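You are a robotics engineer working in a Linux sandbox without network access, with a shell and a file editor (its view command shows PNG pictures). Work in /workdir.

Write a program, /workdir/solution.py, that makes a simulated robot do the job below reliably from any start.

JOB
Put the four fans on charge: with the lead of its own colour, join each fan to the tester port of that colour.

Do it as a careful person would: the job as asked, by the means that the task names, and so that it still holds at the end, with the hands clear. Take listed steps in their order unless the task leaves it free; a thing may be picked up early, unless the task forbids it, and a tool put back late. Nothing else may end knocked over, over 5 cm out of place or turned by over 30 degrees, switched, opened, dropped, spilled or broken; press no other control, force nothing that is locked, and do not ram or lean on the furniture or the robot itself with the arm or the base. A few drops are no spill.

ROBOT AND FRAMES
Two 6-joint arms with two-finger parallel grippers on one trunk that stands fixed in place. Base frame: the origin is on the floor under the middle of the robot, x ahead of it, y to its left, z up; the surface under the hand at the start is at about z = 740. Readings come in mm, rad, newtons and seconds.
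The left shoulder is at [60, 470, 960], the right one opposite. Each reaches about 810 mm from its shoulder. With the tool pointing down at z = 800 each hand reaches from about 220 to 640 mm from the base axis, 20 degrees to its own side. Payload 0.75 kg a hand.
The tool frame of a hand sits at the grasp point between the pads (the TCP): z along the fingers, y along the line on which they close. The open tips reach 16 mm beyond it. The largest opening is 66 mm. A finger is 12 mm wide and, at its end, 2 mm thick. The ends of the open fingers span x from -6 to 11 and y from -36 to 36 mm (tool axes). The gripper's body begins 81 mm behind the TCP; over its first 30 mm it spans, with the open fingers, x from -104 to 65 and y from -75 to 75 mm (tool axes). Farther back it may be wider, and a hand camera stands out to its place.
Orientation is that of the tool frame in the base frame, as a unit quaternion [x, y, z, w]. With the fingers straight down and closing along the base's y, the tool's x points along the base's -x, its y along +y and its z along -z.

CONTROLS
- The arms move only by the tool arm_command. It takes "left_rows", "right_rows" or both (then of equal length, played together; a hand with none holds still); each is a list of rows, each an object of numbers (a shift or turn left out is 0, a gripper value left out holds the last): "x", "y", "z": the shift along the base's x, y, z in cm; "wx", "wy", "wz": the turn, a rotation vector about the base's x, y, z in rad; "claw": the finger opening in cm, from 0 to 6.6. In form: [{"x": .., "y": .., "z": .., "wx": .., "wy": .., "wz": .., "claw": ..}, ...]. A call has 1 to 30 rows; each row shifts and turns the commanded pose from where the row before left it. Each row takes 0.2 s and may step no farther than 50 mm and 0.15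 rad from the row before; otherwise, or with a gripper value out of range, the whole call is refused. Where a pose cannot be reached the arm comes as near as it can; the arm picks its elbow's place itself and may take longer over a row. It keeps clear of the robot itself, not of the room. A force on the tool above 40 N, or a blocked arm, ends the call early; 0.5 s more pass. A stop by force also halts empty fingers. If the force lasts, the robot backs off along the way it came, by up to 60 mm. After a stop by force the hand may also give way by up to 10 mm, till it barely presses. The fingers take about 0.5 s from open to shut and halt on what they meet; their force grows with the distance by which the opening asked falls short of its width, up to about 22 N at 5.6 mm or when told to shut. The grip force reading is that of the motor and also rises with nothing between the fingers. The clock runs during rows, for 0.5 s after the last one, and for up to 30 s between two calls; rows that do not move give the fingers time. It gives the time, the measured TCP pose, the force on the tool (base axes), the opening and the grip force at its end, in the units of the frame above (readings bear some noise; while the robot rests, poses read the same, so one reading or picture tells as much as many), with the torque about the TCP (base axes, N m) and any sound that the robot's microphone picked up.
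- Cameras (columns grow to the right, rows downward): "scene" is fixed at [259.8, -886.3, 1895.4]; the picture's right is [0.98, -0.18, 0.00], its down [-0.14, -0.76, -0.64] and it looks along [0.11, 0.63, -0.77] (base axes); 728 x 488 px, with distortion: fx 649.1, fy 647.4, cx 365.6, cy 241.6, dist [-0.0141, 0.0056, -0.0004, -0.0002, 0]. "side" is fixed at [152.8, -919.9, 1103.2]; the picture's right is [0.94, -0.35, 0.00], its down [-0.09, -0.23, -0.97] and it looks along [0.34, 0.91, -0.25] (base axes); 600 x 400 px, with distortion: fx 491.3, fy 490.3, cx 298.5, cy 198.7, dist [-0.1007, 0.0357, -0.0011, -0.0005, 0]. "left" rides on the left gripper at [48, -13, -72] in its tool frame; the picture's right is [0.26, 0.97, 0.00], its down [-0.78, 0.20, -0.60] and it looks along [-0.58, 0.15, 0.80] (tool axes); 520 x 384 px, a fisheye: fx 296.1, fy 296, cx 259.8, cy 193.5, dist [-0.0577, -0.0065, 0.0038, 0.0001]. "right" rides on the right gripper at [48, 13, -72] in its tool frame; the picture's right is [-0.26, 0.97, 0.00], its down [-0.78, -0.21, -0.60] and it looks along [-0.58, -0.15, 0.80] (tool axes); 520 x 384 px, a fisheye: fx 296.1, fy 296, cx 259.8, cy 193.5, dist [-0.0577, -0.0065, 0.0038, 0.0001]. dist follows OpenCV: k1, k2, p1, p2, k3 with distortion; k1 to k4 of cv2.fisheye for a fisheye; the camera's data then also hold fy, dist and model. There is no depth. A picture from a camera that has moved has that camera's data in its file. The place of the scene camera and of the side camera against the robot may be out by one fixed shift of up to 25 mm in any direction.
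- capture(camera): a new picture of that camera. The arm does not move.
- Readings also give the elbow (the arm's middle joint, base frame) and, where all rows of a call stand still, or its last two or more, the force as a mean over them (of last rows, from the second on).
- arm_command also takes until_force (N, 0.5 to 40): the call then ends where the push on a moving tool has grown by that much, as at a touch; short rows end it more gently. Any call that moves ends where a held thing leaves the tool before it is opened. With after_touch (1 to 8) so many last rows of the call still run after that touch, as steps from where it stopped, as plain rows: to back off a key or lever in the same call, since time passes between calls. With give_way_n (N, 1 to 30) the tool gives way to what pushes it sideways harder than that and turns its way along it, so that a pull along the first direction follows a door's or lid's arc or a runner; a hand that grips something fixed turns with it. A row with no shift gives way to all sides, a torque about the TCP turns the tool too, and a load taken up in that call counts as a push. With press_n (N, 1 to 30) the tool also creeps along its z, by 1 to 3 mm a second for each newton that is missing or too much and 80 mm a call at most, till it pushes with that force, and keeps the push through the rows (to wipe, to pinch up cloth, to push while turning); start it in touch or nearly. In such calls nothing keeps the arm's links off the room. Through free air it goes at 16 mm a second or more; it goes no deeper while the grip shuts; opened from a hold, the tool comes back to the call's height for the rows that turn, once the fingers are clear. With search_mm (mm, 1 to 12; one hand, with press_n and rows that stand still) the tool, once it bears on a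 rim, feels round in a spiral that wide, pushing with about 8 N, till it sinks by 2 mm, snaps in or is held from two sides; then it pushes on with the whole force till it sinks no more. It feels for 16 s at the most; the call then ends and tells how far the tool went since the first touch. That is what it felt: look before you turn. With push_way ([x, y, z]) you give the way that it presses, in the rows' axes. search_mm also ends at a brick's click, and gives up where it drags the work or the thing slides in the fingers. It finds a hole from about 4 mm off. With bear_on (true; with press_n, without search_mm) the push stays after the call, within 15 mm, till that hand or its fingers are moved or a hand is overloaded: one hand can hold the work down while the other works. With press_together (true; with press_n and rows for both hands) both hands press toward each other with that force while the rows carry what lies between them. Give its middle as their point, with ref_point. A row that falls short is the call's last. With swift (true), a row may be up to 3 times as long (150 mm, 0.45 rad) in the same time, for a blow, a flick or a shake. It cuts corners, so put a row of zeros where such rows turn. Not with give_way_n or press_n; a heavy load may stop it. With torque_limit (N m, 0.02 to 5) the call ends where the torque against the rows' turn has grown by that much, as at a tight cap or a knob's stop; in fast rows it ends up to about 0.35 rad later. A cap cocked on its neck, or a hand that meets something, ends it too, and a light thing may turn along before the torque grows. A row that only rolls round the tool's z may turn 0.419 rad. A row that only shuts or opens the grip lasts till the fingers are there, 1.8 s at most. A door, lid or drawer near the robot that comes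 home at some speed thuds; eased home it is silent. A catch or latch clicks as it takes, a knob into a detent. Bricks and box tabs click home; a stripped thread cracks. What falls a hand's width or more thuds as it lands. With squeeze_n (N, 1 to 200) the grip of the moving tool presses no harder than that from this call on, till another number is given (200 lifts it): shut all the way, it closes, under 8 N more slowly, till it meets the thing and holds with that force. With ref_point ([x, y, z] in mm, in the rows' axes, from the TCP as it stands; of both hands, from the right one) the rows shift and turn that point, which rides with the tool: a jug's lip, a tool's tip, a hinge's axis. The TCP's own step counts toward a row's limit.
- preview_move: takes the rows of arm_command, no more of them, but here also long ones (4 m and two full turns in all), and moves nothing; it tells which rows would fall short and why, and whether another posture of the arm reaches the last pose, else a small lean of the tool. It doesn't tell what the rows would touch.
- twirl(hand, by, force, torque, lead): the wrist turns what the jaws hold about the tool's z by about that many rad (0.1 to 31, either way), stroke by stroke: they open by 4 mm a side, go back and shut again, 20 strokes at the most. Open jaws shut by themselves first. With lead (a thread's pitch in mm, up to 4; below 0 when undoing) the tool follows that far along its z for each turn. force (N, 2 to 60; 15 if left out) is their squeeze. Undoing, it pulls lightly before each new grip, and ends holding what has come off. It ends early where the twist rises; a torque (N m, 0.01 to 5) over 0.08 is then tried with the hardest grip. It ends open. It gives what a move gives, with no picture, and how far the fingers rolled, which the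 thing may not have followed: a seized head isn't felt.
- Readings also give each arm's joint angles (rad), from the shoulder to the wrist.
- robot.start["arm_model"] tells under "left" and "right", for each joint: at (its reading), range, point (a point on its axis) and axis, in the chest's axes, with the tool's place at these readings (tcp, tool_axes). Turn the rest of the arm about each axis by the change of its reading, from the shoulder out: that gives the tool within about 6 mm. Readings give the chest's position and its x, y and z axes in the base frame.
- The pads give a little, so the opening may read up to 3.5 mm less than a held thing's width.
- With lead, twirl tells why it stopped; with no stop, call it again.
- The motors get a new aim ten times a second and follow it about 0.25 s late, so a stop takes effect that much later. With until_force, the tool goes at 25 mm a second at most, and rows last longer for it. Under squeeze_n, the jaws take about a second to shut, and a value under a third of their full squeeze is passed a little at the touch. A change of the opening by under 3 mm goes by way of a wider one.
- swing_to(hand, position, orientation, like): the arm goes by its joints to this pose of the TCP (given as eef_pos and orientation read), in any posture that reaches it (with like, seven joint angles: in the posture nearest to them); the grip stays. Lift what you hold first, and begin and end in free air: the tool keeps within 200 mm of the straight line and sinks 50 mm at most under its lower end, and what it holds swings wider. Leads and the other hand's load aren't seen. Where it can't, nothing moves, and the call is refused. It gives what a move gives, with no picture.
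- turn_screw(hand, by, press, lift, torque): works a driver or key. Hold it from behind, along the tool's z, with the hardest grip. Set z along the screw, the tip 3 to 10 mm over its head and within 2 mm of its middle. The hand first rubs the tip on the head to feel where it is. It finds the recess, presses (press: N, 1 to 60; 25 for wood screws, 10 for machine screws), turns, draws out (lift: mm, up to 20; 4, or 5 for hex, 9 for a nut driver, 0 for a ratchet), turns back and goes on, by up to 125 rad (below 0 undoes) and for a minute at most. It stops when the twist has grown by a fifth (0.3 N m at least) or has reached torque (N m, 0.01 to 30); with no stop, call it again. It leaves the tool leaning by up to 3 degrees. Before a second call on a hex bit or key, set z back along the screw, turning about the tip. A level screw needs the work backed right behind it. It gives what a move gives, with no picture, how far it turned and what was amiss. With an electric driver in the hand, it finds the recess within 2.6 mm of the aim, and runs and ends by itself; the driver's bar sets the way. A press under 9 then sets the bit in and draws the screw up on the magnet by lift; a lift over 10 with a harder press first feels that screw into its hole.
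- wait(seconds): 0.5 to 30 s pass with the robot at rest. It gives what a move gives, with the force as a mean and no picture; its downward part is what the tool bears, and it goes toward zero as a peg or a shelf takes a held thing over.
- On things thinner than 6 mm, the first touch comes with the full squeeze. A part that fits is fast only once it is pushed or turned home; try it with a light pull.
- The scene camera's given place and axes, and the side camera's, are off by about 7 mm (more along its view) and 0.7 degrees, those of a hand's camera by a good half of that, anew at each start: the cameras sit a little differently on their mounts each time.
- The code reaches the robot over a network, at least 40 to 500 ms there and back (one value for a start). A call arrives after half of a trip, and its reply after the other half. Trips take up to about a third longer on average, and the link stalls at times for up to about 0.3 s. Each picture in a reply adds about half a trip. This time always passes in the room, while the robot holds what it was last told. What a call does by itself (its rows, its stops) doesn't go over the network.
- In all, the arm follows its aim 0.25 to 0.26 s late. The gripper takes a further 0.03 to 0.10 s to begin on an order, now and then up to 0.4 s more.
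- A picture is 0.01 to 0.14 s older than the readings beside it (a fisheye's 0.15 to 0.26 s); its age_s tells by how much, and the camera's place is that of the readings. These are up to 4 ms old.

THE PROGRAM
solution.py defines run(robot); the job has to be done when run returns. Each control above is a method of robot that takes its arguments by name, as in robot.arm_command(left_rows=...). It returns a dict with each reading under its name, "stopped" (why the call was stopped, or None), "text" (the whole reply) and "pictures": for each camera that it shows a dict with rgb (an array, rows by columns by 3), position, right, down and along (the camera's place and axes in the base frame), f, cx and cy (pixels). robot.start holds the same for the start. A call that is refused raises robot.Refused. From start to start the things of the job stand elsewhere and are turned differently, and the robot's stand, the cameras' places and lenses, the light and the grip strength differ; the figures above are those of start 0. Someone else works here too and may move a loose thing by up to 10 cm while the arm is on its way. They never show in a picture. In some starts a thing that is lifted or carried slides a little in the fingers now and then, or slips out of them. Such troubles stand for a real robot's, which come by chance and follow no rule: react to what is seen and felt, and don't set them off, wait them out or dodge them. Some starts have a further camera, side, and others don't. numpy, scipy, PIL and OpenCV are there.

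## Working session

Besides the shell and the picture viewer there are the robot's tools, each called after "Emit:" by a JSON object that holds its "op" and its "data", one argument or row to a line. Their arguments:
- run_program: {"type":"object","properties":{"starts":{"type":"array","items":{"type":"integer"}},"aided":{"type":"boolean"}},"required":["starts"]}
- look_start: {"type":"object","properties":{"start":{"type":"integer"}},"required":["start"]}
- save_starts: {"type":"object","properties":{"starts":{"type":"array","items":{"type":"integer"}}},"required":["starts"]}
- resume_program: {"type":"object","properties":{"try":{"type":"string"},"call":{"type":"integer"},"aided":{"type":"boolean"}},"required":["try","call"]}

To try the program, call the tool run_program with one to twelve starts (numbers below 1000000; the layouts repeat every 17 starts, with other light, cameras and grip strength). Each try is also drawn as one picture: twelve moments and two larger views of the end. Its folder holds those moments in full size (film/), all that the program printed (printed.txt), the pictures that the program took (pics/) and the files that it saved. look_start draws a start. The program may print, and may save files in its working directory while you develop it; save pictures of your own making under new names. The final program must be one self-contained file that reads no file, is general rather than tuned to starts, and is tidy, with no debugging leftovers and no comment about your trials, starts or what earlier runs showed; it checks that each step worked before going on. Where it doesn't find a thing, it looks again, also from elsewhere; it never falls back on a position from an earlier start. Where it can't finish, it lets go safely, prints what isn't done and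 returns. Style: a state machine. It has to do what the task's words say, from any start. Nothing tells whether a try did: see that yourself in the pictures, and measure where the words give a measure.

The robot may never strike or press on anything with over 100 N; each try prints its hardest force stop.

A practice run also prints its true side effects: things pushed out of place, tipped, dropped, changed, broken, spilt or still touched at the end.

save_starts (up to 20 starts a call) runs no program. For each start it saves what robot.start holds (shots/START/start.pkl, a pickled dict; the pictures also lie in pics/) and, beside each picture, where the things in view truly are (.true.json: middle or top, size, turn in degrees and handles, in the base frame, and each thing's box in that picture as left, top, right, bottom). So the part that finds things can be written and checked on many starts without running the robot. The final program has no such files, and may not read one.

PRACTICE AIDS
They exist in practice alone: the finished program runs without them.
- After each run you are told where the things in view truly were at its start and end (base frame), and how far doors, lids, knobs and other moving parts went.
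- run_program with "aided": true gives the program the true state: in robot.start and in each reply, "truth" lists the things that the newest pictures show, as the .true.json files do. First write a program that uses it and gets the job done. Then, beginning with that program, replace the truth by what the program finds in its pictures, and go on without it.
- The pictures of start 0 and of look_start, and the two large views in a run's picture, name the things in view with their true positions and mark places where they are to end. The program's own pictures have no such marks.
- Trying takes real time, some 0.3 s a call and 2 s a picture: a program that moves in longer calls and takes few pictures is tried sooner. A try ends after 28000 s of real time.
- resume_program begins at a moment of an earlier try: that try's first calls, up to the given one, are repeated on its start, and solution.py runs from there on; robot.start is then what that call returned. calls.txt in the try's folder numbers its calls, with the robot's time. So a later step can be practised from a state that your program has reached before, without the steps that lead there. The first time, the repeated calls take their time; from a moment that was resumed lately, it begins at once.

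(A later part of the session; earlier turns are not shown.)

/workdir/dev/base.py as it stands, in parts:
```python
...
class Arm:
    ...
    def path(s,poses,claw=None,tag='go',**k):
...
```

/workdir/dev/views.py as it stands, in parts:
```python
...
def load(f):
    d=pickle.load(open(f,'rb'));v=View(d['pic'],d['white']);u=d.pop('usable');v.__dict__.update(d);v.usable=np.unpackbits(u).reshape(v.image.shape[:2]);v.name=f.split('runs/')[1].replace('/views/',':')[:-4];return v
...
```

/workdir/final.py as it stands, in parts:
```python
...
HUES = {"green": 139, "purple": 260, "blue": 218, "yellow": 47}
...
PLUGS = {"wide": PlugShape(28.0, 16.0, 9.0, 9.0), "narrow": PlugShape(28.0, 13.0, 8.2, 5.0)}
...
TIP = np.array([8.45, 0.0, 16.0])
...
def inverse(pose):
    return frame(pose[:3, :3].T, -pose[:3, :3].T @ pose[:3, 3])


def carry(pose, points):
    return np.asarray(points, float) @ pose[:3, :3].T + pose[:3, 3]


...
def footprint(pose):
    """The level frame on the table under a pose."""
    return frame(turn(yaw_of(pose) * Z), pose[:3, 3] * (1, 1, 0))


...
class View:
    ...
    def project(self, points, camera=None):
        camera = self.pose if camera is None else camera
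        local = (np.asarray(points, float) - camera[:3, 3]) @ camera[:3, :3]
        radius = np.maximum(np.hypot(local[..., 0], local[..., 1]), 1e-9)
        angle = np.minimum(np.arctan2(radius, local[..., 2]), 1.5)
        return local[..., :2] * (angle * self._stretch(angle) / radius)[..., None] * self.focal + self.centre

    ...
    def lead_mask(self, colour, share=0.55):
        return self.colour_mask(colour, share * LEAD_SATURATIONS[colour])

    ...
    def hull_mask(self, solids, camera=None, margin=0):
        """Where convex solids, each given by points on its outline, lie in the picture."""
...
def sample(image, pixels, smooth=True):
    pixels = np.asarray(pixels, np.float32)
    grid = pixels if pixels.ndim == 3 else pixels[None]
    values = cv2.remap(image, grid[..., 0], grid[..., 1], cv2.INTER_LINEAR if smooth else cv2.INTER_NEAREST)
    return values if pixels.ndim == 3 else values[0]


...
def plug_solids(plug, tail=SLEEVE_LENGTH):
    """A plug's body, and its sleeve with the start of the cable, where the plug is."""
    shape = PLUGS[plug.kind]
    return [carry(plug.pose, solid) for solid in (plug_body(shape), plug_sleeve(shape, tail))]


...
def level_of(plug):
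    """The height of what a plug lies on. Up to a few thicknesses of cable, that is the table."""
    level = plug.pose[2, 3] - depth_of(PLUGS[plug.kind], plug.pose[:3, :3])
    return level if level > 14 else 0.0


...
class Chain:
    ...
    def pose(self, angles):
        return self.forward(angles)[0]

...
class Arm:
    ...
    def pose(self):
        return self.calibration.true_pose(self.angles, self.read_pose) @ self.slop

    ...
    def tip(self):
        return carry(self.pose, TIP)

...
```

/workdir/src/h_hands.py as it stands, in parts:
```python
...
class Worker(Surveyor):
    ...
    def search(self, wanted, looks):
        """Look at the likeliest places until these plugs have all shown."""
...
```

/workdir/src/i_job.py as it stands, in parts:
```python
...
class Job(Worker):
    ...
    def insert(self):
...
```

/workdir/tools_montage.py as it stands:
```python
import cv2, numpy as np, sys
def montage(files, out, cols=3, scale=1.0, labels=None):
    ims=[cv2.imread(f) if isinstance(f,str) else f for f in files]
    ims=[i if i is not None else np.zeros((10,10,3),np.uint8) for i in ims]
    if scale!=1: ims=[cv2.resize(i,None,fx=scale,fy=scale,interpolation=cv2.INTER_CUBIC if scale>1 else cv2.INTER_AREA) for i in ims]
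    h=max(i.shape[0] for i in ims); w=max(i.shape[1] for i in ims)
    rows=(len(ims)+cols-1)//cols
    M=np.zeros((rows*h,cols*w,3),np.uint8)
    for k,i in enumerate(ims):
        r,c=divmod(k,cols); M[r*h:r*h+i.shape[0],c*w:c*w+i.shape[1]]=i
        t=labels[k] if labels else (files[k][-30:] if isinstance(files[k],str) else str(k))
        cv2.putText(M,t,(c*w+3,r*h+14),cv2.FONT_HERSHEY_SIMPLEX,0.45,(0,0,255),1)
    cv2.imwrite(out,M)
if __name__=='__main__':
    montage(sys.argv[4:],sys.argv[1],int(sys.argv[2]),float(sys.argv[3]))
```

```bash
cd /workdir; cat src/b_view.py | sed -n 1,182p; sed -n 1,202p src/c_models.py
```

```text
# ---------------------------------------------------------------- pictures

def white_of(rgb):
    """The colour that the grey table and walls have in this picture."""
    pixels = rgb[::4, ::4].reshape(-1, 3).astype(float)
    pixels = pixels[(pixels.mean(1) > np.percentile(pixels.mean(1), 55)) & (pixels.max(1) < 253)]
    white = np.median(pixels, 0)
    grey = pixels[np.ptp(pixels / white, axis=1) < 0.1 * (pixels / white).mean(1)]
    if len(grey) < 50:
        return white
    return np.median(grey / grey.mean(1, keepdims=True), 0) * np.median(grey.mean(1))


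class View:
    """A hand camera's picture, scaled so that the table is white, with its fisheye lens."""

    def __init__(self, picture, white):
        self.image = (picture["rgb"] / white).astype(np.float32)
        u, _, v = np.linalg.svd(np.array([picture[k] for k in ("right", "down", "along")]).T)
        self.read_pose = frame(u @ v, picture["position"])
        self.pose = self.read_pose
        self.focal = np.array([picture["f"], picture.get("fy", picture["f"])])
        self.centre = np.array([picture["cx"], picture["cy"]])
        self.dist = np.asarray(picture["dist"], float)
        self.hsv = cv2.cvtColor(cv2.GaussianBlur(self.image, (0, 0), 0.6), cv2.COLOR_RGB2HSV)
        rows, columns = np.indices(self.image.shape[:2])
        self.usable = (np.hypot(columns - self.centre[0], rows - self.centre[1]) < 280).astype(np.uint8)
        self.usable[:3], self.usable[-3:], self.usable[:, :3], self.usable[:, -3:] = 0, 0, 0, 0

    def _stretch(self, angle):
        k, a = self.dist, angle * angle
        return 1 + a * (k[0] + a * (k[1] + a * (k[2] + a * k[3])))

    def project(self, points, camera=None):
        camera = self.pose if camera is None else camera
        local = (np.asarray(points, float) - camera[:3, 3]) @ camera[:3, :3]
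        radius = np.maximum(np.hypot(local[..., 0], local[..., 1]), 1e-9)
        angle = np.minimum(np.arctan2(radius, local[..., 2]), 1.5)
        return local[..., :2] * (angle * self._stretch(angle) / radius)[..., None] * self.focal + self.centre

    def rays(self, pixels):
        flat = (np.asarray(pixels, float) - self.centre) / self.focal
        radius = np.maximum(np.linalg.norm(flat, axis=-1, keepdims=True), 1e-9)
        angle = radius
        for _ in range(10):
            angle = radius / self._stretch(angle)
        return np.concatenate([flat * np.sin(angle) / radius, np.cos(angle)], -1) @ self.pose[:3, :3].T

    def on_plane(self, pixels, axis, level):
        rays = self.rays(pixels)
        return self.pose[:3, 3] + rays * ((level - self.pose[axis, 3]) / rays[..., axis])[..., None]

    def colour_mask(self, colour, saturation=0.3):
        hue, sat, value = np.moveaxis(self.hsv, -1, 0)
        return ((np.abs(hue - HUES[colour]) < 18) & (sat > saturation) & (sat * value > 0.05)).astype(np.uint8)

    def lead_mask(self, colour, share=0.55):
        return self.colour_mask(colour, share * LEAD_SATURATIONS[colour])

    def share(self, mask, part):
        """How much of what shows of a part of the picture a mask covers; a half if nothing of it shows."""
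        part = part & self.usable
        return (np.count_nonzero(part & mask) + 1) / (np.count_nonzero(part) + 2)

    def without(self, mask):
        """The same picture with a part of it put out of use."""
        view = copy(self)
        view.usable = self.usable & (1 - mask)
        return view

    def past_other_leads(self, colour):
        return self.without(grown(np.max([self.lead_mask(other) for other in HUES if other != colour], 0), 2))

    def hull_mask(self, solids, camera=None, margin=0):
        """Where convex solids, each given by points on its outline, lie in the picture."""
        camera = self.pose if camera is None else camera
        mask = np.zeros(self.image.shape[:2], np.uint8)
        for points in solids:
            if ((points - camera[:3, 3]) @ camera[:3, 2]).max() > 0:
                hull = cv2.convexHull(np.round(self.project(points, camera) * 16).astype(np.int32))
                cv2.fillConvexPoly(mask, hull, 1, shift=4)
        return grown(mask, margin)


def disc(radius):
    return cv2.getStructuringElement(cv2.MORPH_ELLIPSE, (2 * radius + 1, 2 * radius + 1))


def grown(mask, radius):
    return cv2.dilate(mask, disc(radius)) if radius else mask


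def sample(image, pixels, smooth=True):
    pixels = np.asarray(pixels, np.float32)
    grid = pixels if pixels.ndim == 3 else pixels[None]
    values = cv2.remap(image, grid[..., 0], grid[..., 1], cv2.INTER_LINEAR if smooth else cv2.INTER_NEAREST)
    return values if pixels.ndim == 3 else values[0]


class Edges:
    """Points on a model's edges. Across each, going outward, a weighted sum of colours drops."""

    def __init__(self):
        self.items = []

    def line(self, start, end, outward, colour, count, radius=0.0, group=""):
        start, end = np.asarray(start, float), np.asarray(end, float)
        for share in (np.arange(count) + 0.5) / count:
            self.items.append((start + share * (end - start), unit(end - start), outward, colour, radius, group))

    def rectangle(self, middle, half_width, half_height, colour, counts, corner, sign=1, group=""):
        for side in (1, -1):
            mid, half = middle + side * half_height * Z, (half_width - corner) * Y
            self.line(mid - half, mid + half, sign * side * Z, colour, counts[0], group=group)
            mid, half = middle + side * half_width * Y, (half_height - corner) * Z
            self.line(mid - half, mid + half, sign * side * Y, colour, counts[1], group=group)

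    def done(self):
        columns = list(zip(*self.items))
        self.point, self.along, self.outward, self.colour, self.radius = (np.array(c, float) for c in columns[:5])
        self.group = np.array(columns[5])
        return self

    def outline(self, view, camera):
        """The pixels of the points and the outward normals there."""
        across = unit(np.cross(self.along, self.point - camera[:3, 3]))
        across *= np.sign((across * self.outward).sum(1))[:, None]
        points = self.point + across * self.radius[:, None]
        pixels, ahead, beside = view.project([points, points + 0.1 * self.along, points + 0.1 * across], camera)
        normals = unit(ahead - pixels)[:, ::-1] * (1, -1)
        return pixels, normals * np.sign(((beside - pixels) * normals).sum(1))[:, None]


def find_drops(image, pixels, normals, colours, reach, mask=None):
    """How far along each normal the sharpest drop lies, and how steep it is.

    With a mask, any change of colour counts as a drop, but only where the normal leaves the mask.
    """
    steps = np.arange(-reach - 3, reach + 3.01, 0.5)
    lines = pixels[:, None] + steps[:, None] * normals[:, None]
    sideways = normals[:, None, ::-1] * (1, -1)
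    slopes = -2 * gaussian_filter1d(sum(sample(image, lines + k * sideways) for k in (-1, 0, 1)) / 3, 1.4, 1, order=1)
    if mask is None:
        slope, leaving = np.einsum("nsc,nc->ns", slopes, colours), 1
    else:
        inside = sample(mask.astype(np.float32), lines)
        slope, leaving = np.linalg.norm(slopes, axis=-1), np.maximum(inside[:, 1:-11] - inside[:, 10:-2], 0)
    inner = slope[:, 6:-6]
    peaks = (inner >= slope[:, 5:-7]) & (inner >= slope[:, 7:-5])
    strength = np.where(peaks, inner * leaving, 0)
    best = (strength * np.exp(-0.5 * (steps[6:-6] / (1.2 * reach)) ** 2)).argmax(1)
    rows = np.arange(len(pixels))
    before, at, after = (slope[rows, best + k] for k in (5, 6, 7))
    return steps[best + 6] + 0.25 * (before - after) / np.minimum(before - 2 * at + after, -1e-6), strength[rows, best]


Fit = namedtuple("Fit", "step information pull seen matched")


def fit_edges(view, edges, place_camera, covariance, reaches, start=None, mask=None):
    """Fit the parameters of place_camera, which have this covariance about 0, to the picture's edges."""
    prior = np.linalg.inv(covariance)
    step = np.zeros(len(prior)) if start is None else np.array(start, float)
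    probes = np.diag(0.01 / np.sqrt(np.diag(prior)))
    for reach in reaches:
        pixels, normals = edges.outline(view, place_camera(step))
        offsets, steepness = find_drops(view.image, pixels, normals, edges.colour, reach, mask)
        seen = sample(view.usable, pixels, smooth=False) > 0
        found = seen & (steepness > 0.022)
        jacobian = np.array([((edges.outline(view, place_camera(step + p))[0] - pixels) * normals).sum(1) / p.sum()
                             for p in probes]).T
        change = np.zeros(len(step))
        for scale in (0.6 * reach, 0.35 * reach, 0.2 * reach, 0.2 * reach):
            errors = offsets - jacobian @ change
            weights = found / (1 + (errors / (2 * scale)) ** 2) ** 2 / 0.45 ** 2
            information = jacobian.T @ (jacobian * weights[:, None])
            pull = jacobian.T @ (weights * (offsets + jacobian @ step))
            change = np.linalg.solve(information + prior, pull) - step
        step = step + change
    return Fit(step, information, pull, seen, found & (np.abs(offsets - jacobian @ change) < 0.8))


# ---------------------------------------------------------------- models of the things

def finger_edges(opening):
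    edges = Edges()
    for side in (1, -1):
        front, back, heel, outer, root = np.array([
            (8.45, 0.08, 16.0), (-1.25, -0.12, 15.6), (-11.7, 2.71, -14.0), (8.45, 1.58, 16.0), (14.55, 14.13, -14.0),
        ]) * (1, side, 1) + side * opening / 2 * Y
        edges.line(0.9 * front + 0.1 * back, 0.1 * front + 0.9 * back, Z - side * Y, DARK, 6)
        edges.line(0.9 * back + 0.1 * heel, heel, -X - side * Y, DARK, 12)
        edges.line(0.9 * outer + 0.1 * root, 0.2 * outer + 0.8 * root, X + side * Y + Z, DARK, 12)
    return edges.done()


def finger_solids(opening):
    tip = [(8.45, 0, 16), (8.45, 1.5, 16), (-1.25, -0.2, 15.6), (-1.25, 1.5, 15.6)]
    middle = [(14.6, 2.7, -14), (14.6, 14.1, -14), (-11.7, 2.6, -14), (-11.7, 14.1, -14)]
    knuckle = [(18, 4.5, -32), (18, 27, -32), (-18, 4.3, -32), (-18, 27, -32)]
    root = [(20, 5, -40), (20, 42, -40), (20, 5, -65), (20, 42, -65), (-28, 6, -60), (-28, 42, -60)]
    return [np.array(part) * (1, side, 1) + side * opening / 2 * Y
            for side in (1, -1) for part in (tip + middle, middle + knuckle, knuckle + root)]


def ring(middle, radius, count=16):
    angles = np.arange(count) * 2 * np.pi / count
    return middle + radius * (np.cos(angles)[:, None] * Y + np.sin(angles)[:, None] * Z)


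def tester_solids(xs, zs):
    """A slab as long as the tester, in short pieces since the lens bends long edges."""
    cuts = np.linspace(-TESTER_HALF, TESTER_HALF, 13)
    return [box_corners(xs, ys, zs) for ys in zip(cuts, cuts[1:])]


def fan_solids():
    solids = []
    for y in FAN_YS:
        solids.append(box_corners(HOLDER_XS, (y - HOLDER_HALF - 2, y + HOLDER_HALF + 2), (TESTER_TOP, HOLDER_TOP)))
        solids.append(box_corners(HANDLE_XS, (y - HANDLE_HALF, y + HANDLE_HALF), (HOLDER_TOP, HEAD_Z)))
        solids.append(np.vstack([ring(np.array([x, y, HEAD_Z]), HEAD_RADIUS + 1) for x in HEAD_XS]))
    return solids


def bench_edges(eye, port_colours, fan_colours):
    """The edges of the tester and of the fans that show from this place."""
    edges = Edges()
    if eye[0] < -20:
        for y, colour in zip(PORT_YS, port_colours):
            middle = np.array([0, y, np.mean(PLATE_ZS)])
            edges.rectangle(middle, PLATE_HALF, np.ptp(PLATE_ZS) / 2, CHROMA[colour], (8, 6), 4, group="plate")
            if np.linalg.norm(middle - eye) < 190:
                edges.rectangle(np.array([0, y, PORT_Z]), *PORT_RIM, CHROMA[colour], (4, 2), 1.5, -1, "port " + colour)
    if eye[2] > TESTER_TOP + 40:
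        for x, outward in zip(LABEL_XS, (-X, X)):
            edges.line((x, -80, TESTER_TOP), (x, 80, TESTER_TOP), outward, LIGHT, 14, group="label")
    for y, colour in zip(FAN_YS, fan_colours):
        if colour is None:
            continue
        wood, paint = CHROMA["yellow"], CHROMA[colour]
        if eye[2] > TESTER_TOP + 15:
            foot = np.array([HOLDER_XS[0], y, TESTER_TOP])
            edges.line(foot - 25 * Y, foot + 25 * Y, -Z, wood, 7, group="holder")
        for side in (1, -1):
            aside = side * (eye[1] - y)
            if abs(aside - HOLDER_HALF) > 3:
                foot = np.array([HOLDER_XS[int(aside > HOLDER_HALF)], y + side * HOLDER_HALF, TESTER_TOP])
                edges.line(foot + 3 * Z, foot + 33 * Z, side * Y, wood, 5, group="holder")
            half = HANDLE_HALF - HANDLE_ROUND
            x = HANDLE_XS[1] - HANDLE_ROUND if aside > half else HANDLE_XS[0] + HANDLE_ROUND
            edges.line((x, y + side * half, 102), (x, y + side * half, 145), side * Y, paint, 6, HANDLE_ROUND, "handle")
        socket = np.array([HANDLE_XS[0], y, SOCKET_Z])
        if np.linalg.norm(socket - eye) < 190:
            edges.rectangle(socket, *SOCKET_HOLE, LIGHT, (4, 1), 1.0, -1, "socket " + colour)
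        middle = np.array([HEAD_XS[0], y, HEAD_Z])
        for point in ring(middle, HEAD_RADIUS, 20):
            outward = unit(point - middle)
            if (point - eye) @ outward > 0:
                along = 0.1 * np.cross(X, outward)
                edges.line(point - along, point + along, outward, paint, 1, group="head")
    return edges.done()


def plug_edges(shape, colour, eye, count=7):
    """The outline of a plug's body from this place in the plug's frame, but for where the sleeve covers it."""
    edges, axes = Edges(), np.eye(3)
    half = np.array(shape[:3]) / 2 - PLUG_ROUND
    facing = half + GLANCING * np.linalg.norm(eye)
    for run in range(3):
        a, b = (run + 1) % 3, (run + 2) % 3
        for sign_a, sign_b in ((1, 1), (1, -1), (-1, 1), (-1, -1)):
            if (sign_a * eye[a] > facing[a]) != (sign_b * eye[b] > facing[b]):
                outward = sign_a * axes[a] + sign_b * axes[b]
                end = 0.92 * half[run] * axes[run]
                edges.line(half * outward - end, half * outward + end, outward, CHROMA[colour],
                           max(2, round(count * half[run] / 8)), PLUG_ROUND, "xyz"[run])
    return edges.done()


def plug_body(shape):
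    half = np.array(shape[:3]) / 2 - 0.3
    return box_corners(*zip(-half, half))


def plug_sleeve(shape, length=SLEEVE_LENGTH):
    back = -shape.length / 2
    return np.vstack([ring(back * X, 3.2, 8), ring((back - length) * X, 2.2, 8)])


def plug_solids(plug, tail=SLEEVE_LENGTH):
    """A plug's body, and its sleeve with the start of the cable, where the plug is."""
    shape = PLUGS[plug.kind]
    return [carry(plug.pose, solid) for solid in (plug_body(shape), plug_sleeve(shape, tail))]


def nose_of(plug):
    shape = PLUGS[plug.kind]
    return carry(plug.pose, (shape.length / 2 + shape.shell) * X)


def depth_of(shape, rotation):
    """How far a plug's lowest corner lies under its middle."""
    return np.abs(rotation[2]) @ shape[:3] / 2


def resting(shape, place, yaw, pitch=0.0, roll=0.0):
    """The pose of a plug that touches a level surface at a place."""
    rotation = turn(yaw * Z) @ turn(pitch * Y) @ turn(roll * X)
    return frame(rotation, place + depth_of(shape, rotation) * Z)


def level_of(plug):
    """The height of what a plug lies on. Up to a few thicknesses of cable, that is the table."""
    level = plug.pose[2, 3] - depth_of(PLUGS[plug.kind], plug.pose[:3, :3])
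    return level if level > 14 else 0.0


def tilt_of(plug):
    """How far a plug's nose points down and how far it is rolled off its broad face, if that showed clearly."""
    if plug.distance > CLOSE_UP or plug.score < 0.7:
        return 0.0, 0.0
    x, y, z = plug.pose[2, :3]
    return -np.arcsin(x), wrap(2 * np.arctan2(y, z)) / 2


def box_points(xs, ys, zs, pitch=11.0):
    """Points all over the surface of a box."""
    grid = np.stack(np.meshgrid(*[np.linspace(a, b, int(np.ceil((b - a) / pitch)) + 1) for a, b in (xs, ys, zs)]), -1)
    inner = np.zeros(grid.shape[:3], bool)
    inner[1:-1, 1:-1, 1:-1] = True
    return grid[~inner]


HAND_BODY = np.vstack([
    box_points((-22, 24), (-75, 75), (-112, -80)),                                            # rail
    box_points((-32, 28), (-28, 28), (-215, -112)),                                           # motors
    box_points((24, 66), (-24, 24), (-92, -62)),                                              # camera
    box_points((-75, -32), (-21, 21), (-138, -118)),                                          # bracket
    carry(frame(turn(0.436 * Y), (-84, 0, -105)), box_points((-22, 22), (-21, 21), (-28, 0))),  # housing
])


def fingertips(opening):
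    return box_corners((-1.25, TIP[0]), (-opening / 2, opening / 2), TIP[2:])


def finger_points(opening):
    points = []
    for solid in finger_solids(opening):
        half = len(solid) // 2
        points += [share * solid[:half] + (1 - share) * solid[-half:] for share in np.linspace(0, 1, 5)]
    return np.vstack(points)


def seated_pose(kind, y):
    """Where a plug sits in the port or in the fan at this place."""
    face = (0, y, PORT_Z) if kind == "wide" else (HANDLE_XS[0], y, SOCKET_Z)
    return frame(place=face - PLUGS[kind].length / 2 * X)


def beyond(values, span):
    return np.maximum(span[0] - values, values - span[1])


def outside(*gaps):
    """The distance from a solid, given the gaps to it in directions at right angles; below 0 inside."""
    gaps = np.array(gaps)
    return np.sqrt(np.square(np.maximum(gaps, 0)).sum(0)) + np.minimum(gaps.max(0), 0)


def distance_to_bench(points):
    """How far each point lies outside the tester, the holders and the fans."""
    x, y, z = points.T
    aside = np.abs(y - np.array(FAN_YS)[:, None]).min(0)
    radius = np.hypot(aside, z - HEAD_Z)
    return np.min([outside(beyond(x, (0, TESTER_DEPTH)), np.abs(y) - TESTER_HALF, z - TESTER_TOP),
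                   outside(beyond(x, TAB_XS), np.abs(y) - TAB_END, z - TAB_TOP),
                   outside(beyond(x, HOLDER_XS), aside - HOLDER_HALF, z - HOLDER_TOP),
                   outside(beyond(x, HANDLE_XS), aside - HANDLE_HALF, z - HEAD_Z),
                   outside(beyond(x, HEAD_XS), radius - HEAD_RADIUS),
                   outside(beyond(x, KNOB_XS), radius - KNOB_RADIUS)], 0)
```

View /workdir/runs/053_start142/dbg/0215_pick.jpg

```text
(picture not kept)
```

```bash
cd /workdir; cat src/f_find.py
```

```text
# ---------------------------------------------------------------- finding things

TILTS = [(0, np.pi / 2), (0.4, 0), (0.7, 0), (-0.25, 0), (0.2, 0.7), (0.2, -0.7)]  # Pitch and roll.


def spread(*deviations):
    return np.diag(np.square(deviations))


def find_mount(shots, mount):
    """The camera's true pose on the hand, from pictures of the fingers at known openings."""
    grid = np.stack(np.meshgrid(*[np.arange(-13, 13.1)] * 3), -1).reshape(-1, 3)
    score = 0
    for view, opening in shots:
        edges = finger_edges(opening)
        normals = edges.outline(view, mount)[1]
        pixels = view.project(edges.point - grid[:, None], mount)
        light = np.log(cv2.GaussianBlur(view.image.mean(2), (0, 0), 1) + 0.05)
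        score = score + (sample(light, pixels + 3 * normals) - sample(light, pixels - 3 * normals)).sum(1)
    mount, covariance = shifted(mount, grid[score.argmax()]), spread(3, 3, 3, 0.005, 0.005, 0.005)
    shares = []
    for view, opening in shots:
        fit = fit_edges(view, finger_edges(opening), lambda step: nudged(mount, step), covariance, (5, 3, 2, 2))
        mount = nudged(mount, fit.step)
        covariance = np.linalg.inv(np.linalg.inv(covariance) + 0.5 * fit.information)
        shares.append(fit.matched.mean())
    return mount if np.mean(shares) > 0.6 else None


def find_plates(view):
    """The middle pixel of each port's plate that shows whole: a coloured rectangle on black."""
    plates = {}
    for colour in HUES:
        for contour in cv2.findContours(view.colour_mask(colour), cv2.RETR_EXTERNAL, cv2.CHAIN_APPROX_NONE)[0]:
            if len(contour) < 40 or not sample(view.usable, contour[:, 0], smooth=False).all():
                continue
            middle = view.on_plane(contour[:, 0].mean(0), 2, PORT_Z)
            outline = view.on_plane(contour[:, 0], 0, middle[0])
            width, height = np.ptp(outline[:, 1:], axis=0)
            fill = cv2.contourArea(outline[:, 1:].astype(np.float32)) / max(width * height, 1)
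            around = sample(view.hsv, view.project(middle + 1.3 * (outline - middle)))[:, 2]
            if 26 < width < 54 and 20 < height < 48 and fill > 0.7 and np.percentile(around, 70) < 0.5:
                plates[colour] = view.project(0.5 * (outline.min(0) + outline.max(0)))
    return plates


def read_fan_colour(view, y):
    """The colour of the fan at this place, or None if it does not show clearly."""
    face = view.hull_mask([box_corners(HANDLE_XS[:1], (y - 10, y + 10), (115, HEAD_Z + 10))])
    counts = {colour: int((view.colour_mask(colour, 0.17) & face & view.usable).sum()) for colour in HUES}
    first, second = sorted(counts, key=counts.get, reverse=True)[:2]
    return first if counts[first] > 0.3 * face.sum() + 40 + 3 * counts[second] else None


def level_grid(middle, half):
    steps = np.arange(-half, half + 0.01)
    return np.stack(np.meshgrid(middle[0] + steps, middle[1] + steps, middle[2]), -1)[:, :, 0]


def plug_seeds(view, mask, height):
    """Places at a height where the colour lies too broad to be cable."""
    eye, above = view.pose[:3, 3], view.pose[2, 3] - height
    if above < 20 or not mask.any():
        return []
    points = level_grid(np.r_[eye[:2] + 0.5 * above * view.pose[:2, 2], height], 1.8 * above)
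    flat = sample(mask, view.project(points), smooth=False)
    flat &= (np.linalg.norm(points - eye, axis=-1) < 2.4 * above) & (points[..., 0] > TABLE_EDGE)
    depth = cv2.GaussianBlur(cv2.distanceTransform(flat, cv2.DIST_L2, 5), (0, 0), 1.2)
    seeds = []
    while depth.max() > 3.4 and len(seeds) < 8:
        row, column = np.unravel_index(depth.argmax(), depth.shape)
        seeds.append(points[row, column])
        cv2.circle(depth, (int(column), int(row)), 12, 0, -1)
    return seeds


def rough_plug_poses(view, evidence, seed, tilt):
    """The places and headings near a seed at which the outline of a plug with this tilt suits the colour best."""
    shape = PLUGS["narrow"]._replace(width=14.5)
    patch = sample(evidence, view.project(level_grid(seed, 46)))
    slant = (seed - view.pose[:3, 3])[:2] / (view.pose[2, 3] - seed[2])
    results = []
    for yaw in np.radians(np.arange(0, 360, 10)):
        parts = []
        for solid in (plug_body(shape), plug_sleeve(shape)):
            points = solid @ resting(shape, seed, yaw, *tilt)[:3, :3].T
            corners = np.round((points[:, :2] + points[:, 2:] * slant + 36) * 16).astype(np.int32)
            parts.append(cv2.fillConvexPoly(np.zeros((73, 73), np.uint8), cv2.convexHull(corners), 1, shift=4))
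        body, sleeve = parts
        template = np.where(body, 1, np.where(sleeve, 2, np.where(grown(body, 4) > grown(sleeve, 2), -0.7, 0)))
        scores = cv2.matchTemplate(patch, template.astype(np.float32), cv2.TM_CCORR)
        row, column = np.unravel_index(scores.argmax(), scores.shape)
        results.append((scores.max(), seed + (column - 10, row - 10, 0), yaw))
    first = max(results, key=lambda result: result[0])
    second = max((r for r in results if abs(wrap(r[2] - first[2])) > 0.6), key=lambda result: result[0])
    return [first[1:], second[1:]]


def fit_plug(view, plug, covariance, reaches, mask, hidden=0.4):
    """Fit a plug's outline to its colour, starting from where it is. The score tells how well it suits the picture."""
    shape, step = PLUGS[plug.kind], np.zeros(6)

    def place_camera(step):
        return inverse(nudged(plug.pose, step)) @ view.pose

    for stage in (reaches, (2, 2)):
        camera = place_camera(step)
        past_sleeve = view.without(view.hull_mask([plug_sleeve(shape)], camera, margin=2))
        edges = plug_edges(shape, plug.colour, camera[:3, 3])
        fit = fit_edges(past_sleeve, edges, place_camera, covariance, stage, step, mask)
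        step = fit.step
    camera = place_camera(step)
    body, sleeve = (view.hull_mask([solid], camera) for solid in (plug_body(shape), plug_sleeve(shape)))
    outline = fit.matched.sum() / max(fit.seen.sum(), (1 - hidden) * len(fit.seen))
    score = outline * min(1, view.share(mask, body) / 0.85) ** 2
    score *= min(1, 0.25 + view.share(mask, sleeve & (1 - grown(body, 1))))
    return plug._replace(pose=nudged(plug.pose, step), score=score, distance=np.linalg.norm(camera[:3, 3]))


def fit_lying_plug(view, colour, kinds, seed, level, mask):
    """The plug that suits the colour round a seed best. If no flat one does, it may be tilted or on its side."""
    distance = np.linalg.norm(seed - view.pose[:3, 3])
    scale = view.focal[0] / distance
    evidence = (2.0 * mask - view.usable).astype(np.float32)

    def best_fit(tilts, covariance):
        fits = []
        guesses = [(*guess, tilt) for tilt in tilts for guess in rough_plug_poses(view, evidence, seed, tilt)]
        for (place, yaw, tilt), kind in product(guesses, kinds):
            pose = resting(PLUGS[kind], np.r_[place[:2], level], yaw, *tilt)
            ray = place - view.pose[:3, 3]
            pose[:2, 3] += ray[:2] * (pose[2, 3] - place[2]) / ray[2]
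            fits.append(fit_plug(view, Plug(colour, kind, pose), covariance, (2 + 1.5 * scale, 2 + 0.5 * scale), mask))
        return max(fits, key=lambda plug: plug.score)

    flat = best_fit([(0, 0)], spread(3, 3, 1.2, 0.02, 0.02, 0.12))
    enough, handicap = (0.9, 0.08) if distance < CLOSE_UP else (0.72, 0.2)
    if flat.score > enough:
        return flat
    tilted = best_fit(TILTS, spread(3, 3, 2, 0.15, 0.15, 0.15))
    return max(flat, tilted._replace(score=tilted.score - handicap), key=lambda plug: plug.score)


def find_plugs(view, colour, kinds, level):
    """The plugs of this colour and these kinds that lie at a level in this picture, the clearest first."""
    view = view.past_other_leads(colour)
    mask = view.lead_mask(colour) & view.usable
    plugs = []
    for seed in plug_seeds(view, mask, level + 4.5):
        clear = [plug for plug in plugs if plug.score > 0.7]
        if len(clear) == len(kinds):
            break
        if all(np.linalg.norm(carry(inverse(plug.pose), seed) / (24, 9, 99)) > 1 for plug in clear):
            plugs.append(fit_lying_plug(view, colour, kinds, seed, level, mask))
    plugs.sort(key=lambda plug: -plug.score)
    return [plug for i, plug in enumerate(plugs)
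            if plug.score > 0.42 and plug.pose[0, 3] > TABLE_EDGE + 10
            and all(gap_between(plug.pose, other.pose) > 12 for other in plugs[:i])]


def fit_held_plug(view, held, mount):
    """The plug in the fingers as this picture shows it. It is told from the paler fans by its own saturation."""
    view = view.past_other_leads(held.colour)
    view.pose = inverse(held.pose) @ mount
    around = view.hull_mask([plug_body(PLUGS[held.kind])], margin=8) & view.usable & view.lead_mask(held.colour)
    mask = view.colour_mask(held.colour, 0.82 * np.percentile(np.r_[view.hsv[around > 0, 1], 0.5], 75))

    def fit(start):
        return fit_plug(view, held._replace(pose=start), spread(2, 0.4, 1, 0.015, 0.06, 0.015), (8, 4), mask, 0.65)

    best = fit(np.eye(4))
    if best.score < 0.8:
        starts = [frame(turn(pitch * Y), (x, 0, z)) for x, z, pitch in product((-6, 0, 6), (-4, 0, 4), (-0.3, 0, 0.3))]
        other = max(map(fit, starts), key=lambda plug: plug.score)
        best = other if other.score > best.score + 0.12 else best
    # The plug's distance shows only by its size, so a small change along the line of sight is mostly noise.
    rise, sight = best.pose[2, 3], view.pose[:3, 3]
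    noise = 0.6 * rise / max(sight[2], 25) * sight if abs(rise) < 2.2 else 0
    return best._replace(pose=held.pose @ shifted(best.pose, -noise))


def shows_plug(view, plug):
    """Whether a plug's colour fills the place where it should be; None if too little of that place shows."""
    view = view.past_other_leads(plug.colour)
    body, sleeve = (view.hull_mask([solid]) for solid in plug_solids(plug))
    if np.count_nonzero(body & view.usable) < 0.4 * np.count_nonzero(body) + 20:
        return None
    if level_of(plug) < HOLDER_TOP:
        return view.share(view.lead_mask(plug.colour), body) > 0.66
    # In front of its fan, a plug stands out only by being more vivid.
    handle = view.hull_mask([box_corners(HANDLE_XS[:1], plug.pose[1, 3] + (-17, 17), (100, 145))])
    vividness = view.hsv[..., 1] * view.hsv[..., 2] * view.colour_mask(plug.colour, 0.1)
    inside, beside = (vividness[(part & view.usable) > 0] for part in (body, handle & (1 - grown(body | sleeve, 3))))
    return bool(np.median(inside) > 1.6 * np.median(beside)) if len(beside) else None


def sits_askew(view, plug):
    """Whether the tail of a plug in a port has been pulled aside, which levers its shell out."""
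    view = view.past_other_leads(plug.colour)
    seen = fit_plug(view, plug, spread(1.5, 2, 0.3, 0.02, 0.03, 0.12), (4, 3), view.lead_mask(plug.colour))
    tail = carry(inverse(plug.pose) @ seen.pose, -PLUGS[plug.kind].length / 2 * X)
    return seen.score > 0.4 and abs(tail[1]) > 3.3


class TableMap:
    """What the hand cameras have shown of the table: where the plugs lie and where each lead runs."""

    PITCH = 5.0

    def __init__(self, room):
        self.room = room
        xs, ys = np.arange(TABLE_EDGE, 301, self.PITCH), np.arange(-TABLE_HALF, TABLE_HALF + 1, self.PITCH)
        self.cells = np.stack(np.meshgrid(xs, ys, [2.0]), -1)[:, :, 0]
        self.open = room.distance(self.cells.reshape(-1, 3)).reshape(len(ys), len(xs)) > 0
        self.unseen = self.open.copy()
        self.traces = {colour: np.zeros_like(self.open) for colour in HUES}
        self.plugs = []
        self.hints = {}

    def distances(self, place):
        return np.linalg.norm(self.cells[..., :2] - place[:2], axis=-1)

    def cell_of(self, place):
        return np.unravel_index(self.distances(place).argmin(), self.open.shape)

    def note(self, view):
        view = view.without(view.hull_mask(fan_solids(), margin=2))
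        table = view.without(view.hull_mask(tester_solids((0, TESTER_DEPTH), (0, TESTER_TOP)), margin=2))
        top = view.without(1 - view.hull_mask(tester_solids((0, TESTER_DEPTH), (TESTER_TOP + 2, TESTER_TOP + 14))))
        eye, pixels = view.pose[:3, 3], view.project(self.cells)
        shown = sample(table.usable, pixels, smooth=False) > 0
        shown &= np.linalg.norm(self.cells - eye, axis=-1) < min(420, 2.3 * eye[2])
        clear = cv2.erode(shown.astype(np.uint8), disc(5)) > 0
        self.unseen &= ~clear
        for colour in HUES:
            self.traces[colour][shown] = sample(grown(view.lead_mask(colour), 2), pixels, smooth=False)[shown]
            kinds = [kind for kind in PLUGS if (colour, kind) not in self.room.seated]
            found = kinds and find_plugs(table, colour, kinds, 0) + find_plugs(top, colour, kinds, TESTER_TOP)
            found = sorted(found, key=lambda plug: -plug.score)[:len(kinds)]
            self.forget(lambda old: old.colour == colour and (
                clear[self.cell_of(old.pose[:3, 3])] or any(gap_between(old.pose, new.pose) < 12 for new in found)))
            self.plugs = found + self.plugs

    def forget(self, stale):
        """Drop the sightings that are stale, and keep their places as hints for the next search."""
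        self.hints.update({plug[:2]: plug.pose[:3, 3] for plug in reversed(self.plugs) if stale(plug)})
        self.plugs = [plug for plug in self.plugs if not stale(plug)]

    def find(self, colour, kind):
        """The newest clear sighting of this plug, or else one that may have been taken for the lead's other end."""
        plugs = [plug for plug in self.plugs if plug.colour == colour]
        others = sum(plug.kind != kind for plug in plugs) + ((colour, OTHER_END[kind]) in self.room.seated)
        fitting = [plug for plug in plugs if plug.kind == kind or others > 1 and plug.distance > CLOSE_UP]
        return min(fitting, key=lambda plug: (plug.kind != kind, plug.score < 0.6), default=None)

    def likeliest(self, missing, start):
        """The unseen spot where these plugs are likeliest to be, or None. It counts as seen from now on."""
        weights = np.zeros(self.open.shape, np.float32)
        for colour, kind in missing:
            weight = 0.05 + (cv2.distanceTransform(1 - self.traces[colour].astype(np.uint8), cv2.DIST_L2, 3) < 14)
            if (colour, kind) in self.hints:
                weight = weight + 6 * np.exp(-0.5 * (self.distances(self.hints[colour, kind]) / 70) ** 2)
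            weights += weight * (self.room.slack(Plug(colour, kind, None), self.cells) > -90)
        weights = cv2.GaussianBlur(weights * self.unseen, (0, 0), 12) * self.unseen / (400 + self.distances(start))
        if weights.max() <= 0:
            return None
        spot = self.cells.reshape(-1, 3)[weights.argmax()]
        self.unseen &= self.distances(spot) > 45
        return spot

    def free_radius(self, plug):
        """How far each cell is from other leads, from other plugs and from the edge of the open table."""
        taken = ~self.open | np.any([trace for colour, trace in self.traces.items() if colour != plug.colour], 0)
        for other in self.plugs:
            taken |= self.distances(other.pose[:3, 3]) < 20
        return self.PITCH * cv2.distanceTransform(np.pad(1 - taken.astype(np.uint8), 1), cv2.DIST_L2, 5)[1:-1, 1:-1]

    def neighbours(self, plug):
        return [other for other in self.plugs if gap_between(other.pose, plug.pose) > 9]

    def hems_in(self, plug, opening):
        """Whether another plug lies where the fingers have to come down."""
        beside = np.linspace(PLUGS[plug.kind].width / 2, opening / 2 + 2, 4)
        points = carry(plug.pose, box_corners((-9, -3, 3), np.r_[-beside, beside], [0]))
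        return any((np.abs(carry(inverse(other.pose), points)) < (21, PLUGS[other.kind].width / 2, 9)).all(1).any()
                   for other in self.neighbours(plug))
```

```bash
cd /workdir; python3 - <<'P'
import re,glob
for f in sorted(glob.glob('runs/0[3-5]*/out.txt')):
    st='';prev=''
    for l in open(f):
        if l.startswith('=='): st=l.split()[1]+' '+l.split()[3]
        m=re.search(r'!call (\d+) stopped (.*?) heard',l)
        if m and 'limit at' in l:
            print(f[5:-8],st,m.group(1),re.search(r'row (\d+)',l).group(1),re.search(r'at (\d+) N',l).group(1),'| prev:',prev[:60].strip())
        prev=l
P
ls runs | cut -c1-3 | uniq -c | tail -25 | tr '\n' ' '; cat dev/t37.py; cat dev/lib.py; cat dev/views.py
```

```text
037_start51 pick 384 389 1 40 | prev: straddle gn [-55.3 473.5   7.5] ypr[100.2   3.4  91.2] s0.
037_start51 pick 474 479 1 40 | prev: straddle gn [-101.1  445.6    7.5] ypr[107.5   2.8  92.2]
037_start51 pick 630 635 1 40 | prev: straddle gn [-153.1  443.8    7.3] ypr[108.5   2.8  93.7]
037_start51 pick 1228 1233 1 40 | prev: straddle gn [-127.2  442.8    7.3] ypr[106.1   1.9  90.3]
040_start51  439 1 40 | prev: straddle gn [-61.1 391.4   8.6] ypr[ 69.8   8.5 -64.8] s0.
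042_start74 pick 66 71 1 44 | prev: straddle gw [ 48.8 429.7   4. ] ypr[41.9  0.3  1.1] s0.89
042_start74 pick 115 120 1 40 | prev: straddle pw [ 69.  369.    5.5] ypr[20.6  5.6  0.3] s0.89
042_start74 pick 142 147 1 40 | prev: straddle yw [   8.3 -254.8    5.9] ypr[24.2  2.  -3.9] s0.
042_start74 pick 162 167 1 40 | prev: straddle yw [ -52.  -270.     5.2] ypr[85.8  2.7 -0.8] s0.
042_start74 relocate 172 176 2 40 | prev: go right True goal [ -32. -348.   57.] miss [ 6.  6. 16.]
042_start74 relocate 352 355 4 40 | prev: go right True goal [ -54. -350.   57.] miss [ 33. -11.  17
042_start77 pick 40 45 1 40 | prev: straddle gw [-49.4 173.3   5.2] ypr[-11.4  -3.    0.4] s0.
042_start79 pick 38 43 1 40 | prev: straddle gw [-58.8 180.7   4.6] ypr[-5.8 -3.5  0.1] s0.89
042_start79 pick 809 822 5 40 | prev: == pick call 809 t=1584 ('purple', 'narrow') sb 4.9 pn [-169
042_start79 pick 864 867 5 41 | prev: == pick call 864 t=1702 ('purple', 'narrow') sb 6.9 pn [-111
042_start79 pick 878 881 5 46 | prev: == pick call 878 t=1747 ('purple', 'narrow') sb 7.9 pn [-111
042_start79 pick 918 921 5 55 | prev: == pick call 918 t=1852 ('purple', 'narrow') sb 0.0 pn [-80.
042_start79 pick 932 935 5 55 | prev: == pick call 932 t=1896 ('purple', 'narrow') sb 1.0 pn [-80.
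042_start79 pick 954 957 5 60 | prev: == pick call 954 t=1954 ('purple', 'narrow') sb 2.5 pn [-75.
042_start79 pick 968 971 5 49 | prev: == pick call 968 t=1998 ('purple', 'narrow') sb 3.5 pn [-75.
042_start79 pick 990 993 5 48 | prev: == pick call 990 t=2056 ('purple', 'narrow') sb 5.0 pn [-72.
042_start79 pick 1004 1007 5 60 | prev: == pick call 1004 t=2100 ('purple', 'narrow') sb 6.0 pn [-72
053_start142 pick 209 220 4 68 | prev: grasp True w 12.4 hand roll 0
053_start142 pick 467 471 3 41 | prev: == pick call 467 t=636 ('purple', 'narrow') sb 4.4 pn [-27.1
053_start142 pick 617 622 4 46 | prev: == pick call 617 t=882 ('purple', 'narrow') sb 0.0 pn [-112.
053_start143 pick 764 766 4 44 | prev: == pick call 764 t=1293 ('purple', 'wide') sb 1.0 pw [-11.9
      1 029       1 030       1 031       1 032       1 033       1 034       1 035       1 036       1 037       1 038       1 039       1 040       1 041       8 042       1 043       8 044       1 045       8 046      10 047       1 048       1 049       1 050       1 051       1 052      10 053 import sys;sys.path.insert(0,'/workdir/dev')
from lib import *
for f in sorted(glob.glob('/workdir/runs/%s/views/*_pick.pkl'%sys.argv[1])):
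    d=pickle.load(open(f,'rb'))
    if 'plug' not in d: continue
    tool=d['pose']@inverse(d['mount']);p=d['plug']
    print(f[-13:-9],p[:2],'s%.2f'%p.score,'rel',carry(inverse(footprint(p.pose)),carry(tool,TIP)),'plug z %.1f'%p.pose[2,3],np.degrees(tilt_of(p)),'roll %.2f'%tool[2,1],d['opening'])
import glob,sys
sys.path.insert(0,'/workdir')
for _f in sorted(glob.glob('/workdir/src/*.py')):
    exec(compile(open(_f).read(),_f,'exec'))
np.set_printoptions(precision=2,suppress=True,linewidth=200)
import pickle
from tools_montage import montage
def bgr(view,sc=1): return cv2.resize(np.clip(view.image[...,::-1]*190,0,255).astype(np.uint8),None,fx=sc,fy=sc,interpolation=cv2.INTER_CUBIC)
def dots(im,px,sc,col,r=1):
    for u in px: cv2.circle(im,tuple(np.round((u+.5)*sc-.5).astype(int).tolist()),r,col,-1)
def overlay(view,edges,cam,fit,sc=2,im=None):
    im=bgr(view,sc) if im is None else im;px=edges.outline(view,cam)[0]
    dots(im,px[fit.matched],sc,(0,255,0));dots(im,px[fit.seen&~fit.matched],sc,(0,0,255));return im
class Rec:
    def __init__(s,robot): s.r=robot;s.start=robot.start;s.Refused=robot.Refused;s.log=[('start',{},robot.start)]
    def __getattr__(s,n):
        def f(**k):
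            r=getattr(s.r,n)(**k);s.log.append((n,k,r));return r
        return f
    def dump(s): pickle.dump(s.log,open('log.pkl','wb'))
def draw_plug(im,view,p,sc,cam=None):
    cam=view.pose if cam is None else cam
    loc=inverse(p.pose)@cam;sh=PLUGS[p.kind]
    dots(im,plug_edges(sh,p.colour,loc[:3,3]).outline(view,loc)[0],sc,(0,0,255))
    u=(view.project([[20,0,0],[40,0,0]],loc)*sc).astype(int);cv2.line(im,tuple(u[0].tolist()),tuple(u[1].tolist()),(0,255,255),1)
    cv2.putText(im,'%s%.2f'%(p.kind[0],p.score),tuple(u[1].tolist()),0,.45,(255,255,255))
from harness import *
def load(f):
    d=pickle.load(open(f,'rb'));v=View(d['pic'],d['white']);u=d.pop('usable');v.__dict__.update(d);v.usable=np.unpackbits(u).reshape(v.image.shape[:2]);v.name=f.split('runs/')[1].replace('/views/',':')[:-4];return v
def view(run,n): return load(glob.glob('/workdir/runs/%s*/views/%04d_*'%(run,n))[0])
def held_views(pat):
    for f in sorted(glob.glob('/workdir/runs/%s/views/*.pkl'%pat)):
        if 'insert' in f or 'deliver' in f:
            v=load(f)
            if v.held0:yield v
```

```bash
cd /workdir; cat > dev/t60.py <<'P'
import sys;sys.path.insert(0,'/workdir/dev')
from views import *
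import re
def cover(v,p,opening):
    sh=PLUGS[p.kind];res=[]
    tool=v.pose@inverse(v.mount);fp=footprint(p.pose);tip=carry(inverse(fp),carry(tool,TIP))
    for side in (1,-1):
        ys=side*np.arange(sh.width/2+0.5,max(sh.width/2+2,opening/2+side*tip[1]-0.5),0.5)
        xs=tip[0]+np.arange(-3,10,1.0)
        pts=np.stack(np.meshgrid(xs,ys,[level_of(p)+2.0]),-1)[:,:,0]
        px=v.project(carry(fp,pts))
        own=v.hull_mask(plug_solids(p),margin=3)
        us=sample(v.usable&(1-own),px,False)>0
        for c in HUES:
            m=(sample(v.lead_mask(c),px,False)>0)&us
            if m.sum()*0.5>4: res.append((side,c,m.sum()*0.5,np.abs(pts[...,1][m]).min()-sh.width/2))
    return res
n=k=0;ims=[]
for d in sorted(glob.glob('/workdir/runs/0[3-5]*')):
    if int(d.split('/')[-1][:3])<36 or not os.path.exists(d+'/out.txt'):continue
    log=open(d+'/out.txt').read().split('\n== ')
    picks=[(int(b.split()[2]),i) for i,b in enumerate(log) if b.startswith('pick')]
    for f in sorted(glob.glob(d+'/views/*_pick.pkl')):
        v=load(f)
        if not hasattr(v,'plug') or v.plug.score<0.4:continue
        n+=1
        r=cover(v,v.plug,v.opening)
        if r:
            k+=1;i=max(i for c,i in picks if c<=v.n);nxt=' '.join(log[i:i+4])
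            ev=re.findall(r'grasp \w+ w [\d.]+|push_home \w+|limit at \d+|heard pop|left the tool',' '.join(log[i:i+3]))
            print(v.name,v.plug.colour[0]+v.plug.kind[0],'del' if 'deliver left' in log[i] or 'deliver right' in log[i] else 'rel',[(s,c[0],a,round(g,1)) for s,c,a,g in r],ev)
print(n,k)
P
python3 dev/t60.py
```

```text
042_start74:0047_pick gw del [(1, 'p', np.float64(9.0), np.float64(4.5))] ['grasp True w 14.9']
042_start74:0052_pick gw del [(1, 'p', np.float64(7.5), np.float64(7.5))] ['grasp True w 14.9']
042_start77:0233_pick yn del [(1, 'b', np.float64(16.5), np.float64(3.0))] ['grasp True w 13.3', 'grasp False w 0.0']
042_start77:0249_pick yn del [(1, 'b', np.float64(13.0), np.float64(3.0))] ['grasp False w 0.0']
042_start78:0160_pick gn del [(1, 'p', np.float64(33.0), np.float64(3.5))] ['grasp True w 11.9', 'push_home True']
042_start79:0208_pick yn del [(-1, 'b', np.float64(13.5), np.float64(8.0))] []
042_start79:0213_pick yn del [(-1, 'b', np.float64(23.0), np.float64(6.5))] []
042_start79:0240_pick yn del [(-1, 'b', np.float64(16.5), np.float64(7.5))] ['grasp True w 12.2', 'push_home True']
042_start79:0245_pick yn del [(-1, 'b', np.float64(39.5), np.float64(5.5))] ['grasp True w 12.2', 'push_home True']
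042_start79:0250_pick yn del [(-1, 'b', np.float64(37.5), np.float64(5.5))] ['grasp True w 12.2', 'push_home True']
042_start79:0327_pick bn del [(1, 'b', np.float64(29.5), np.float64(0.5))] ['grasp True w 11.7']
042_start79:0483_pick pn rel [(1, 'p', np.float64(7.5), np.float64(0.5))] ['grasp True w 7.4']
042_start79:0787_pick pn del [(1, 'g', np.float64(40.0), np.float64(3.0))] []
042_start79:0792_pick pn del [(1, 'g', np.float64(22.5), np.float64(2.5))] []
042_start79:0797_pick pn del [(1, 'g', np.float64(42.0), np.float64(2.0))] []
042_start79:0813_pick pn del [(1, 'g', np.float64(40.0), np.float64(2.5))] ['limit at 40']
042_start79:0818_pick pn del [(1, 'g', np.float64(33.5), np.float64(2.5))] ['limit at 40']
042_start79:0843_pick pn rel [(1, 'g', np.float64(25.0), np.float64(5.5))] ['grasp True w 12.0']
042_start79:0848_pick pn rel [(1, 'g', np.float64(5.5), np.float64(4.5))] ['grasp True w 12.0']
044_start87:0221_pick pn del [(-1, 'g', np.float64(45.5), np.float64(3.0))] ['grasp True w 12.4', 'push_home True']
044_start88:0107_pick gw del [(1, 'g', np.float64(5.0), np.float64(0.5))] ['grasp False w 0.3']
044_start91:0052_pick gw del [(1, 'p', np.float64(37.0), np.float64(4.5))] ['grasp True w 15.0', 'push_home True']
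044_start91:0322_pick gn del [(1, 'p', np.float64(19.0), np.float64(3.5))] ['grasp True w 12.6', 'left the tool']
046_start103:0535_pick pn del [(1, 'g', np.float64(19.0), np.float64(5.0)), (-1, 'g', np.float64(44.5), np.float64(1.5))] ['grasp True w 11.9', 'push_home True']
046_start103:0543_pick pn del [(1, 'g', np.float64(23.5), np.float64(4.5)), (-1, 'g', np.float64(44.0), np.float64(1.5))] ['grasp True w 11.9', 'push_home True']
046_start108:0229_pick gn del [(1, 'p', np.float64(14.0), np.float64(4.0))] ['grasp True w 12.2', 'push_home True']
046_start92:0236_pick bw del [(-1, 'y', np.float64(61.0), np.float64(0.5))] []
046_start92:0244_pick bw del [(-1, 'y', np.float64(7.0), np.float64(1.5))] []
046_start92:0251_pick bw del [(-1, 'y', np.float64(68.5), np.float64(0.5))] []
046_start92:0529_pick bn del [(1, 'y', np.float64(21.0), np.float64(0.5)), (-1, 'y', np.float64(22.0), np.float64(5.0))] []
046_start92:0536_pick bn del [(1, 'y', np.float64(15.0), np.float64(3.0))] []
046_start92:0544_pick bn del [(1, 'y', np.float64(37.5), np.float64(0.5)), (-1, 'y', np.float64(4.5), np.float64(4.5))] []
046_start92:0564_pick bn del [(1, 'y', np.float64(26.5), np.float64(0.5)), (-1, 'y', np.float64(22.0), np.float64(5.0))] ['grasp True w 11.9', 'push_home True']
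046_start92:0571_pick bn del [(1, 'y', np.float64(20.5), np.float64(2.0))] ['grasp True w 11.9', 'push_home True']
046_start92:0579_pick bn del [(1, 'y', np.float64(26.0), np.float64(0.5)), (-1, 'y', np.float64(19.5), np.float64(4.5))] ['grasp True w 11.9', 'push_home True']
046_start95:0233_pick gn del [(1, 'p', np.float64(10.0), np.float64(6.0))] ['grasp True w 13.5', 'grasp False w 0.2']
046_start95:0255_pick gn del [(1, 'p', np.float64(16.0), np.float64(4.5))] ['grasp False w 0.2']
046_start95:0262_pick gn del [(1, 'p', np.float64(36.0), np.float64(4.5))] ['grasp False w 0.2']
046_start95:0289_pick gn del [(1, 'p', np.float64(32.5), np.float64(4.0))] ['grasp False w 0.0']
053_start137:0133_pick gw del [(-1, 'g', np.float64(24.0), np.float64(1.0))] ['grasp True w 14.5', 'push_home True']
053_start138:0128_pick pw del [(-1, 'p', np.float64(9.0), np.float64(5.5))] ['grasp True w 14.5', 'push_home True']
053_start138:0252_pick gn del [(1, 'p', np.float64(33.5), np.float64(4.5))] ['grasp True w 12.6', 'push_home True']
053_start139:0397_pick pn del [(1, 'g', np.float64(33.0), np.float64(4.0))] ['grasp True w 12.4', 'push_home True']
053_start139:0495_pick gn del [(1, 'g', np.float64(12.0), np.float64(5.0))] ['grasp True w 12.0', 'push_home False', 'push_home False', 'push_home False', 'push_home False']
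053_start142:0069_pick gw del [(1, 'p', np.float64(6.0), np.float64(5.0))] ['grasp True w 14.9', 'push_home True']
053_start142:0215_pick gn del [(1, 'p', np.float64(32.0), np.float64(3.0))] ['grasp True w 12.4', 'limit at 68', 'push_home False']
053_start142:0742_pick pn del [(-1, 'p', np.float64(26.5), np.float64(0.5))] ['grasp True w 12.0', 'push_home True']
565 47
```

```bash
cd /workdir; cat dev/crop.py; python3 dev/crop.py 053_start142 2 0.6 0 0 1040 768 209 223 227 240
```

```text
import sys,glob,cv2;sys.path.insert(0,'/workdir')
from tools_montage import montage
# crop.py run cols scale x0 y0 x1 y1 calls...
d=glob.glob('/workdir/runs/%s*'%sys.argv[1])[0];cols=int(sys.argv[2]);sc=float(sys.argv[3]);x0,y0,x1,y1=map(int,sys.argv[4:8])
fs=[glob.glob('%s/dbg/%04d_*'%(d,int(n)))[0] for n in sys.argv[8:]]
montage([cv2.imread(f)[y0:y1,x0:x1] for f in fs],'/workdir/v/m.png',cols,sc,labels=[f.split('/')[-1][:-4] for f in fs])
```

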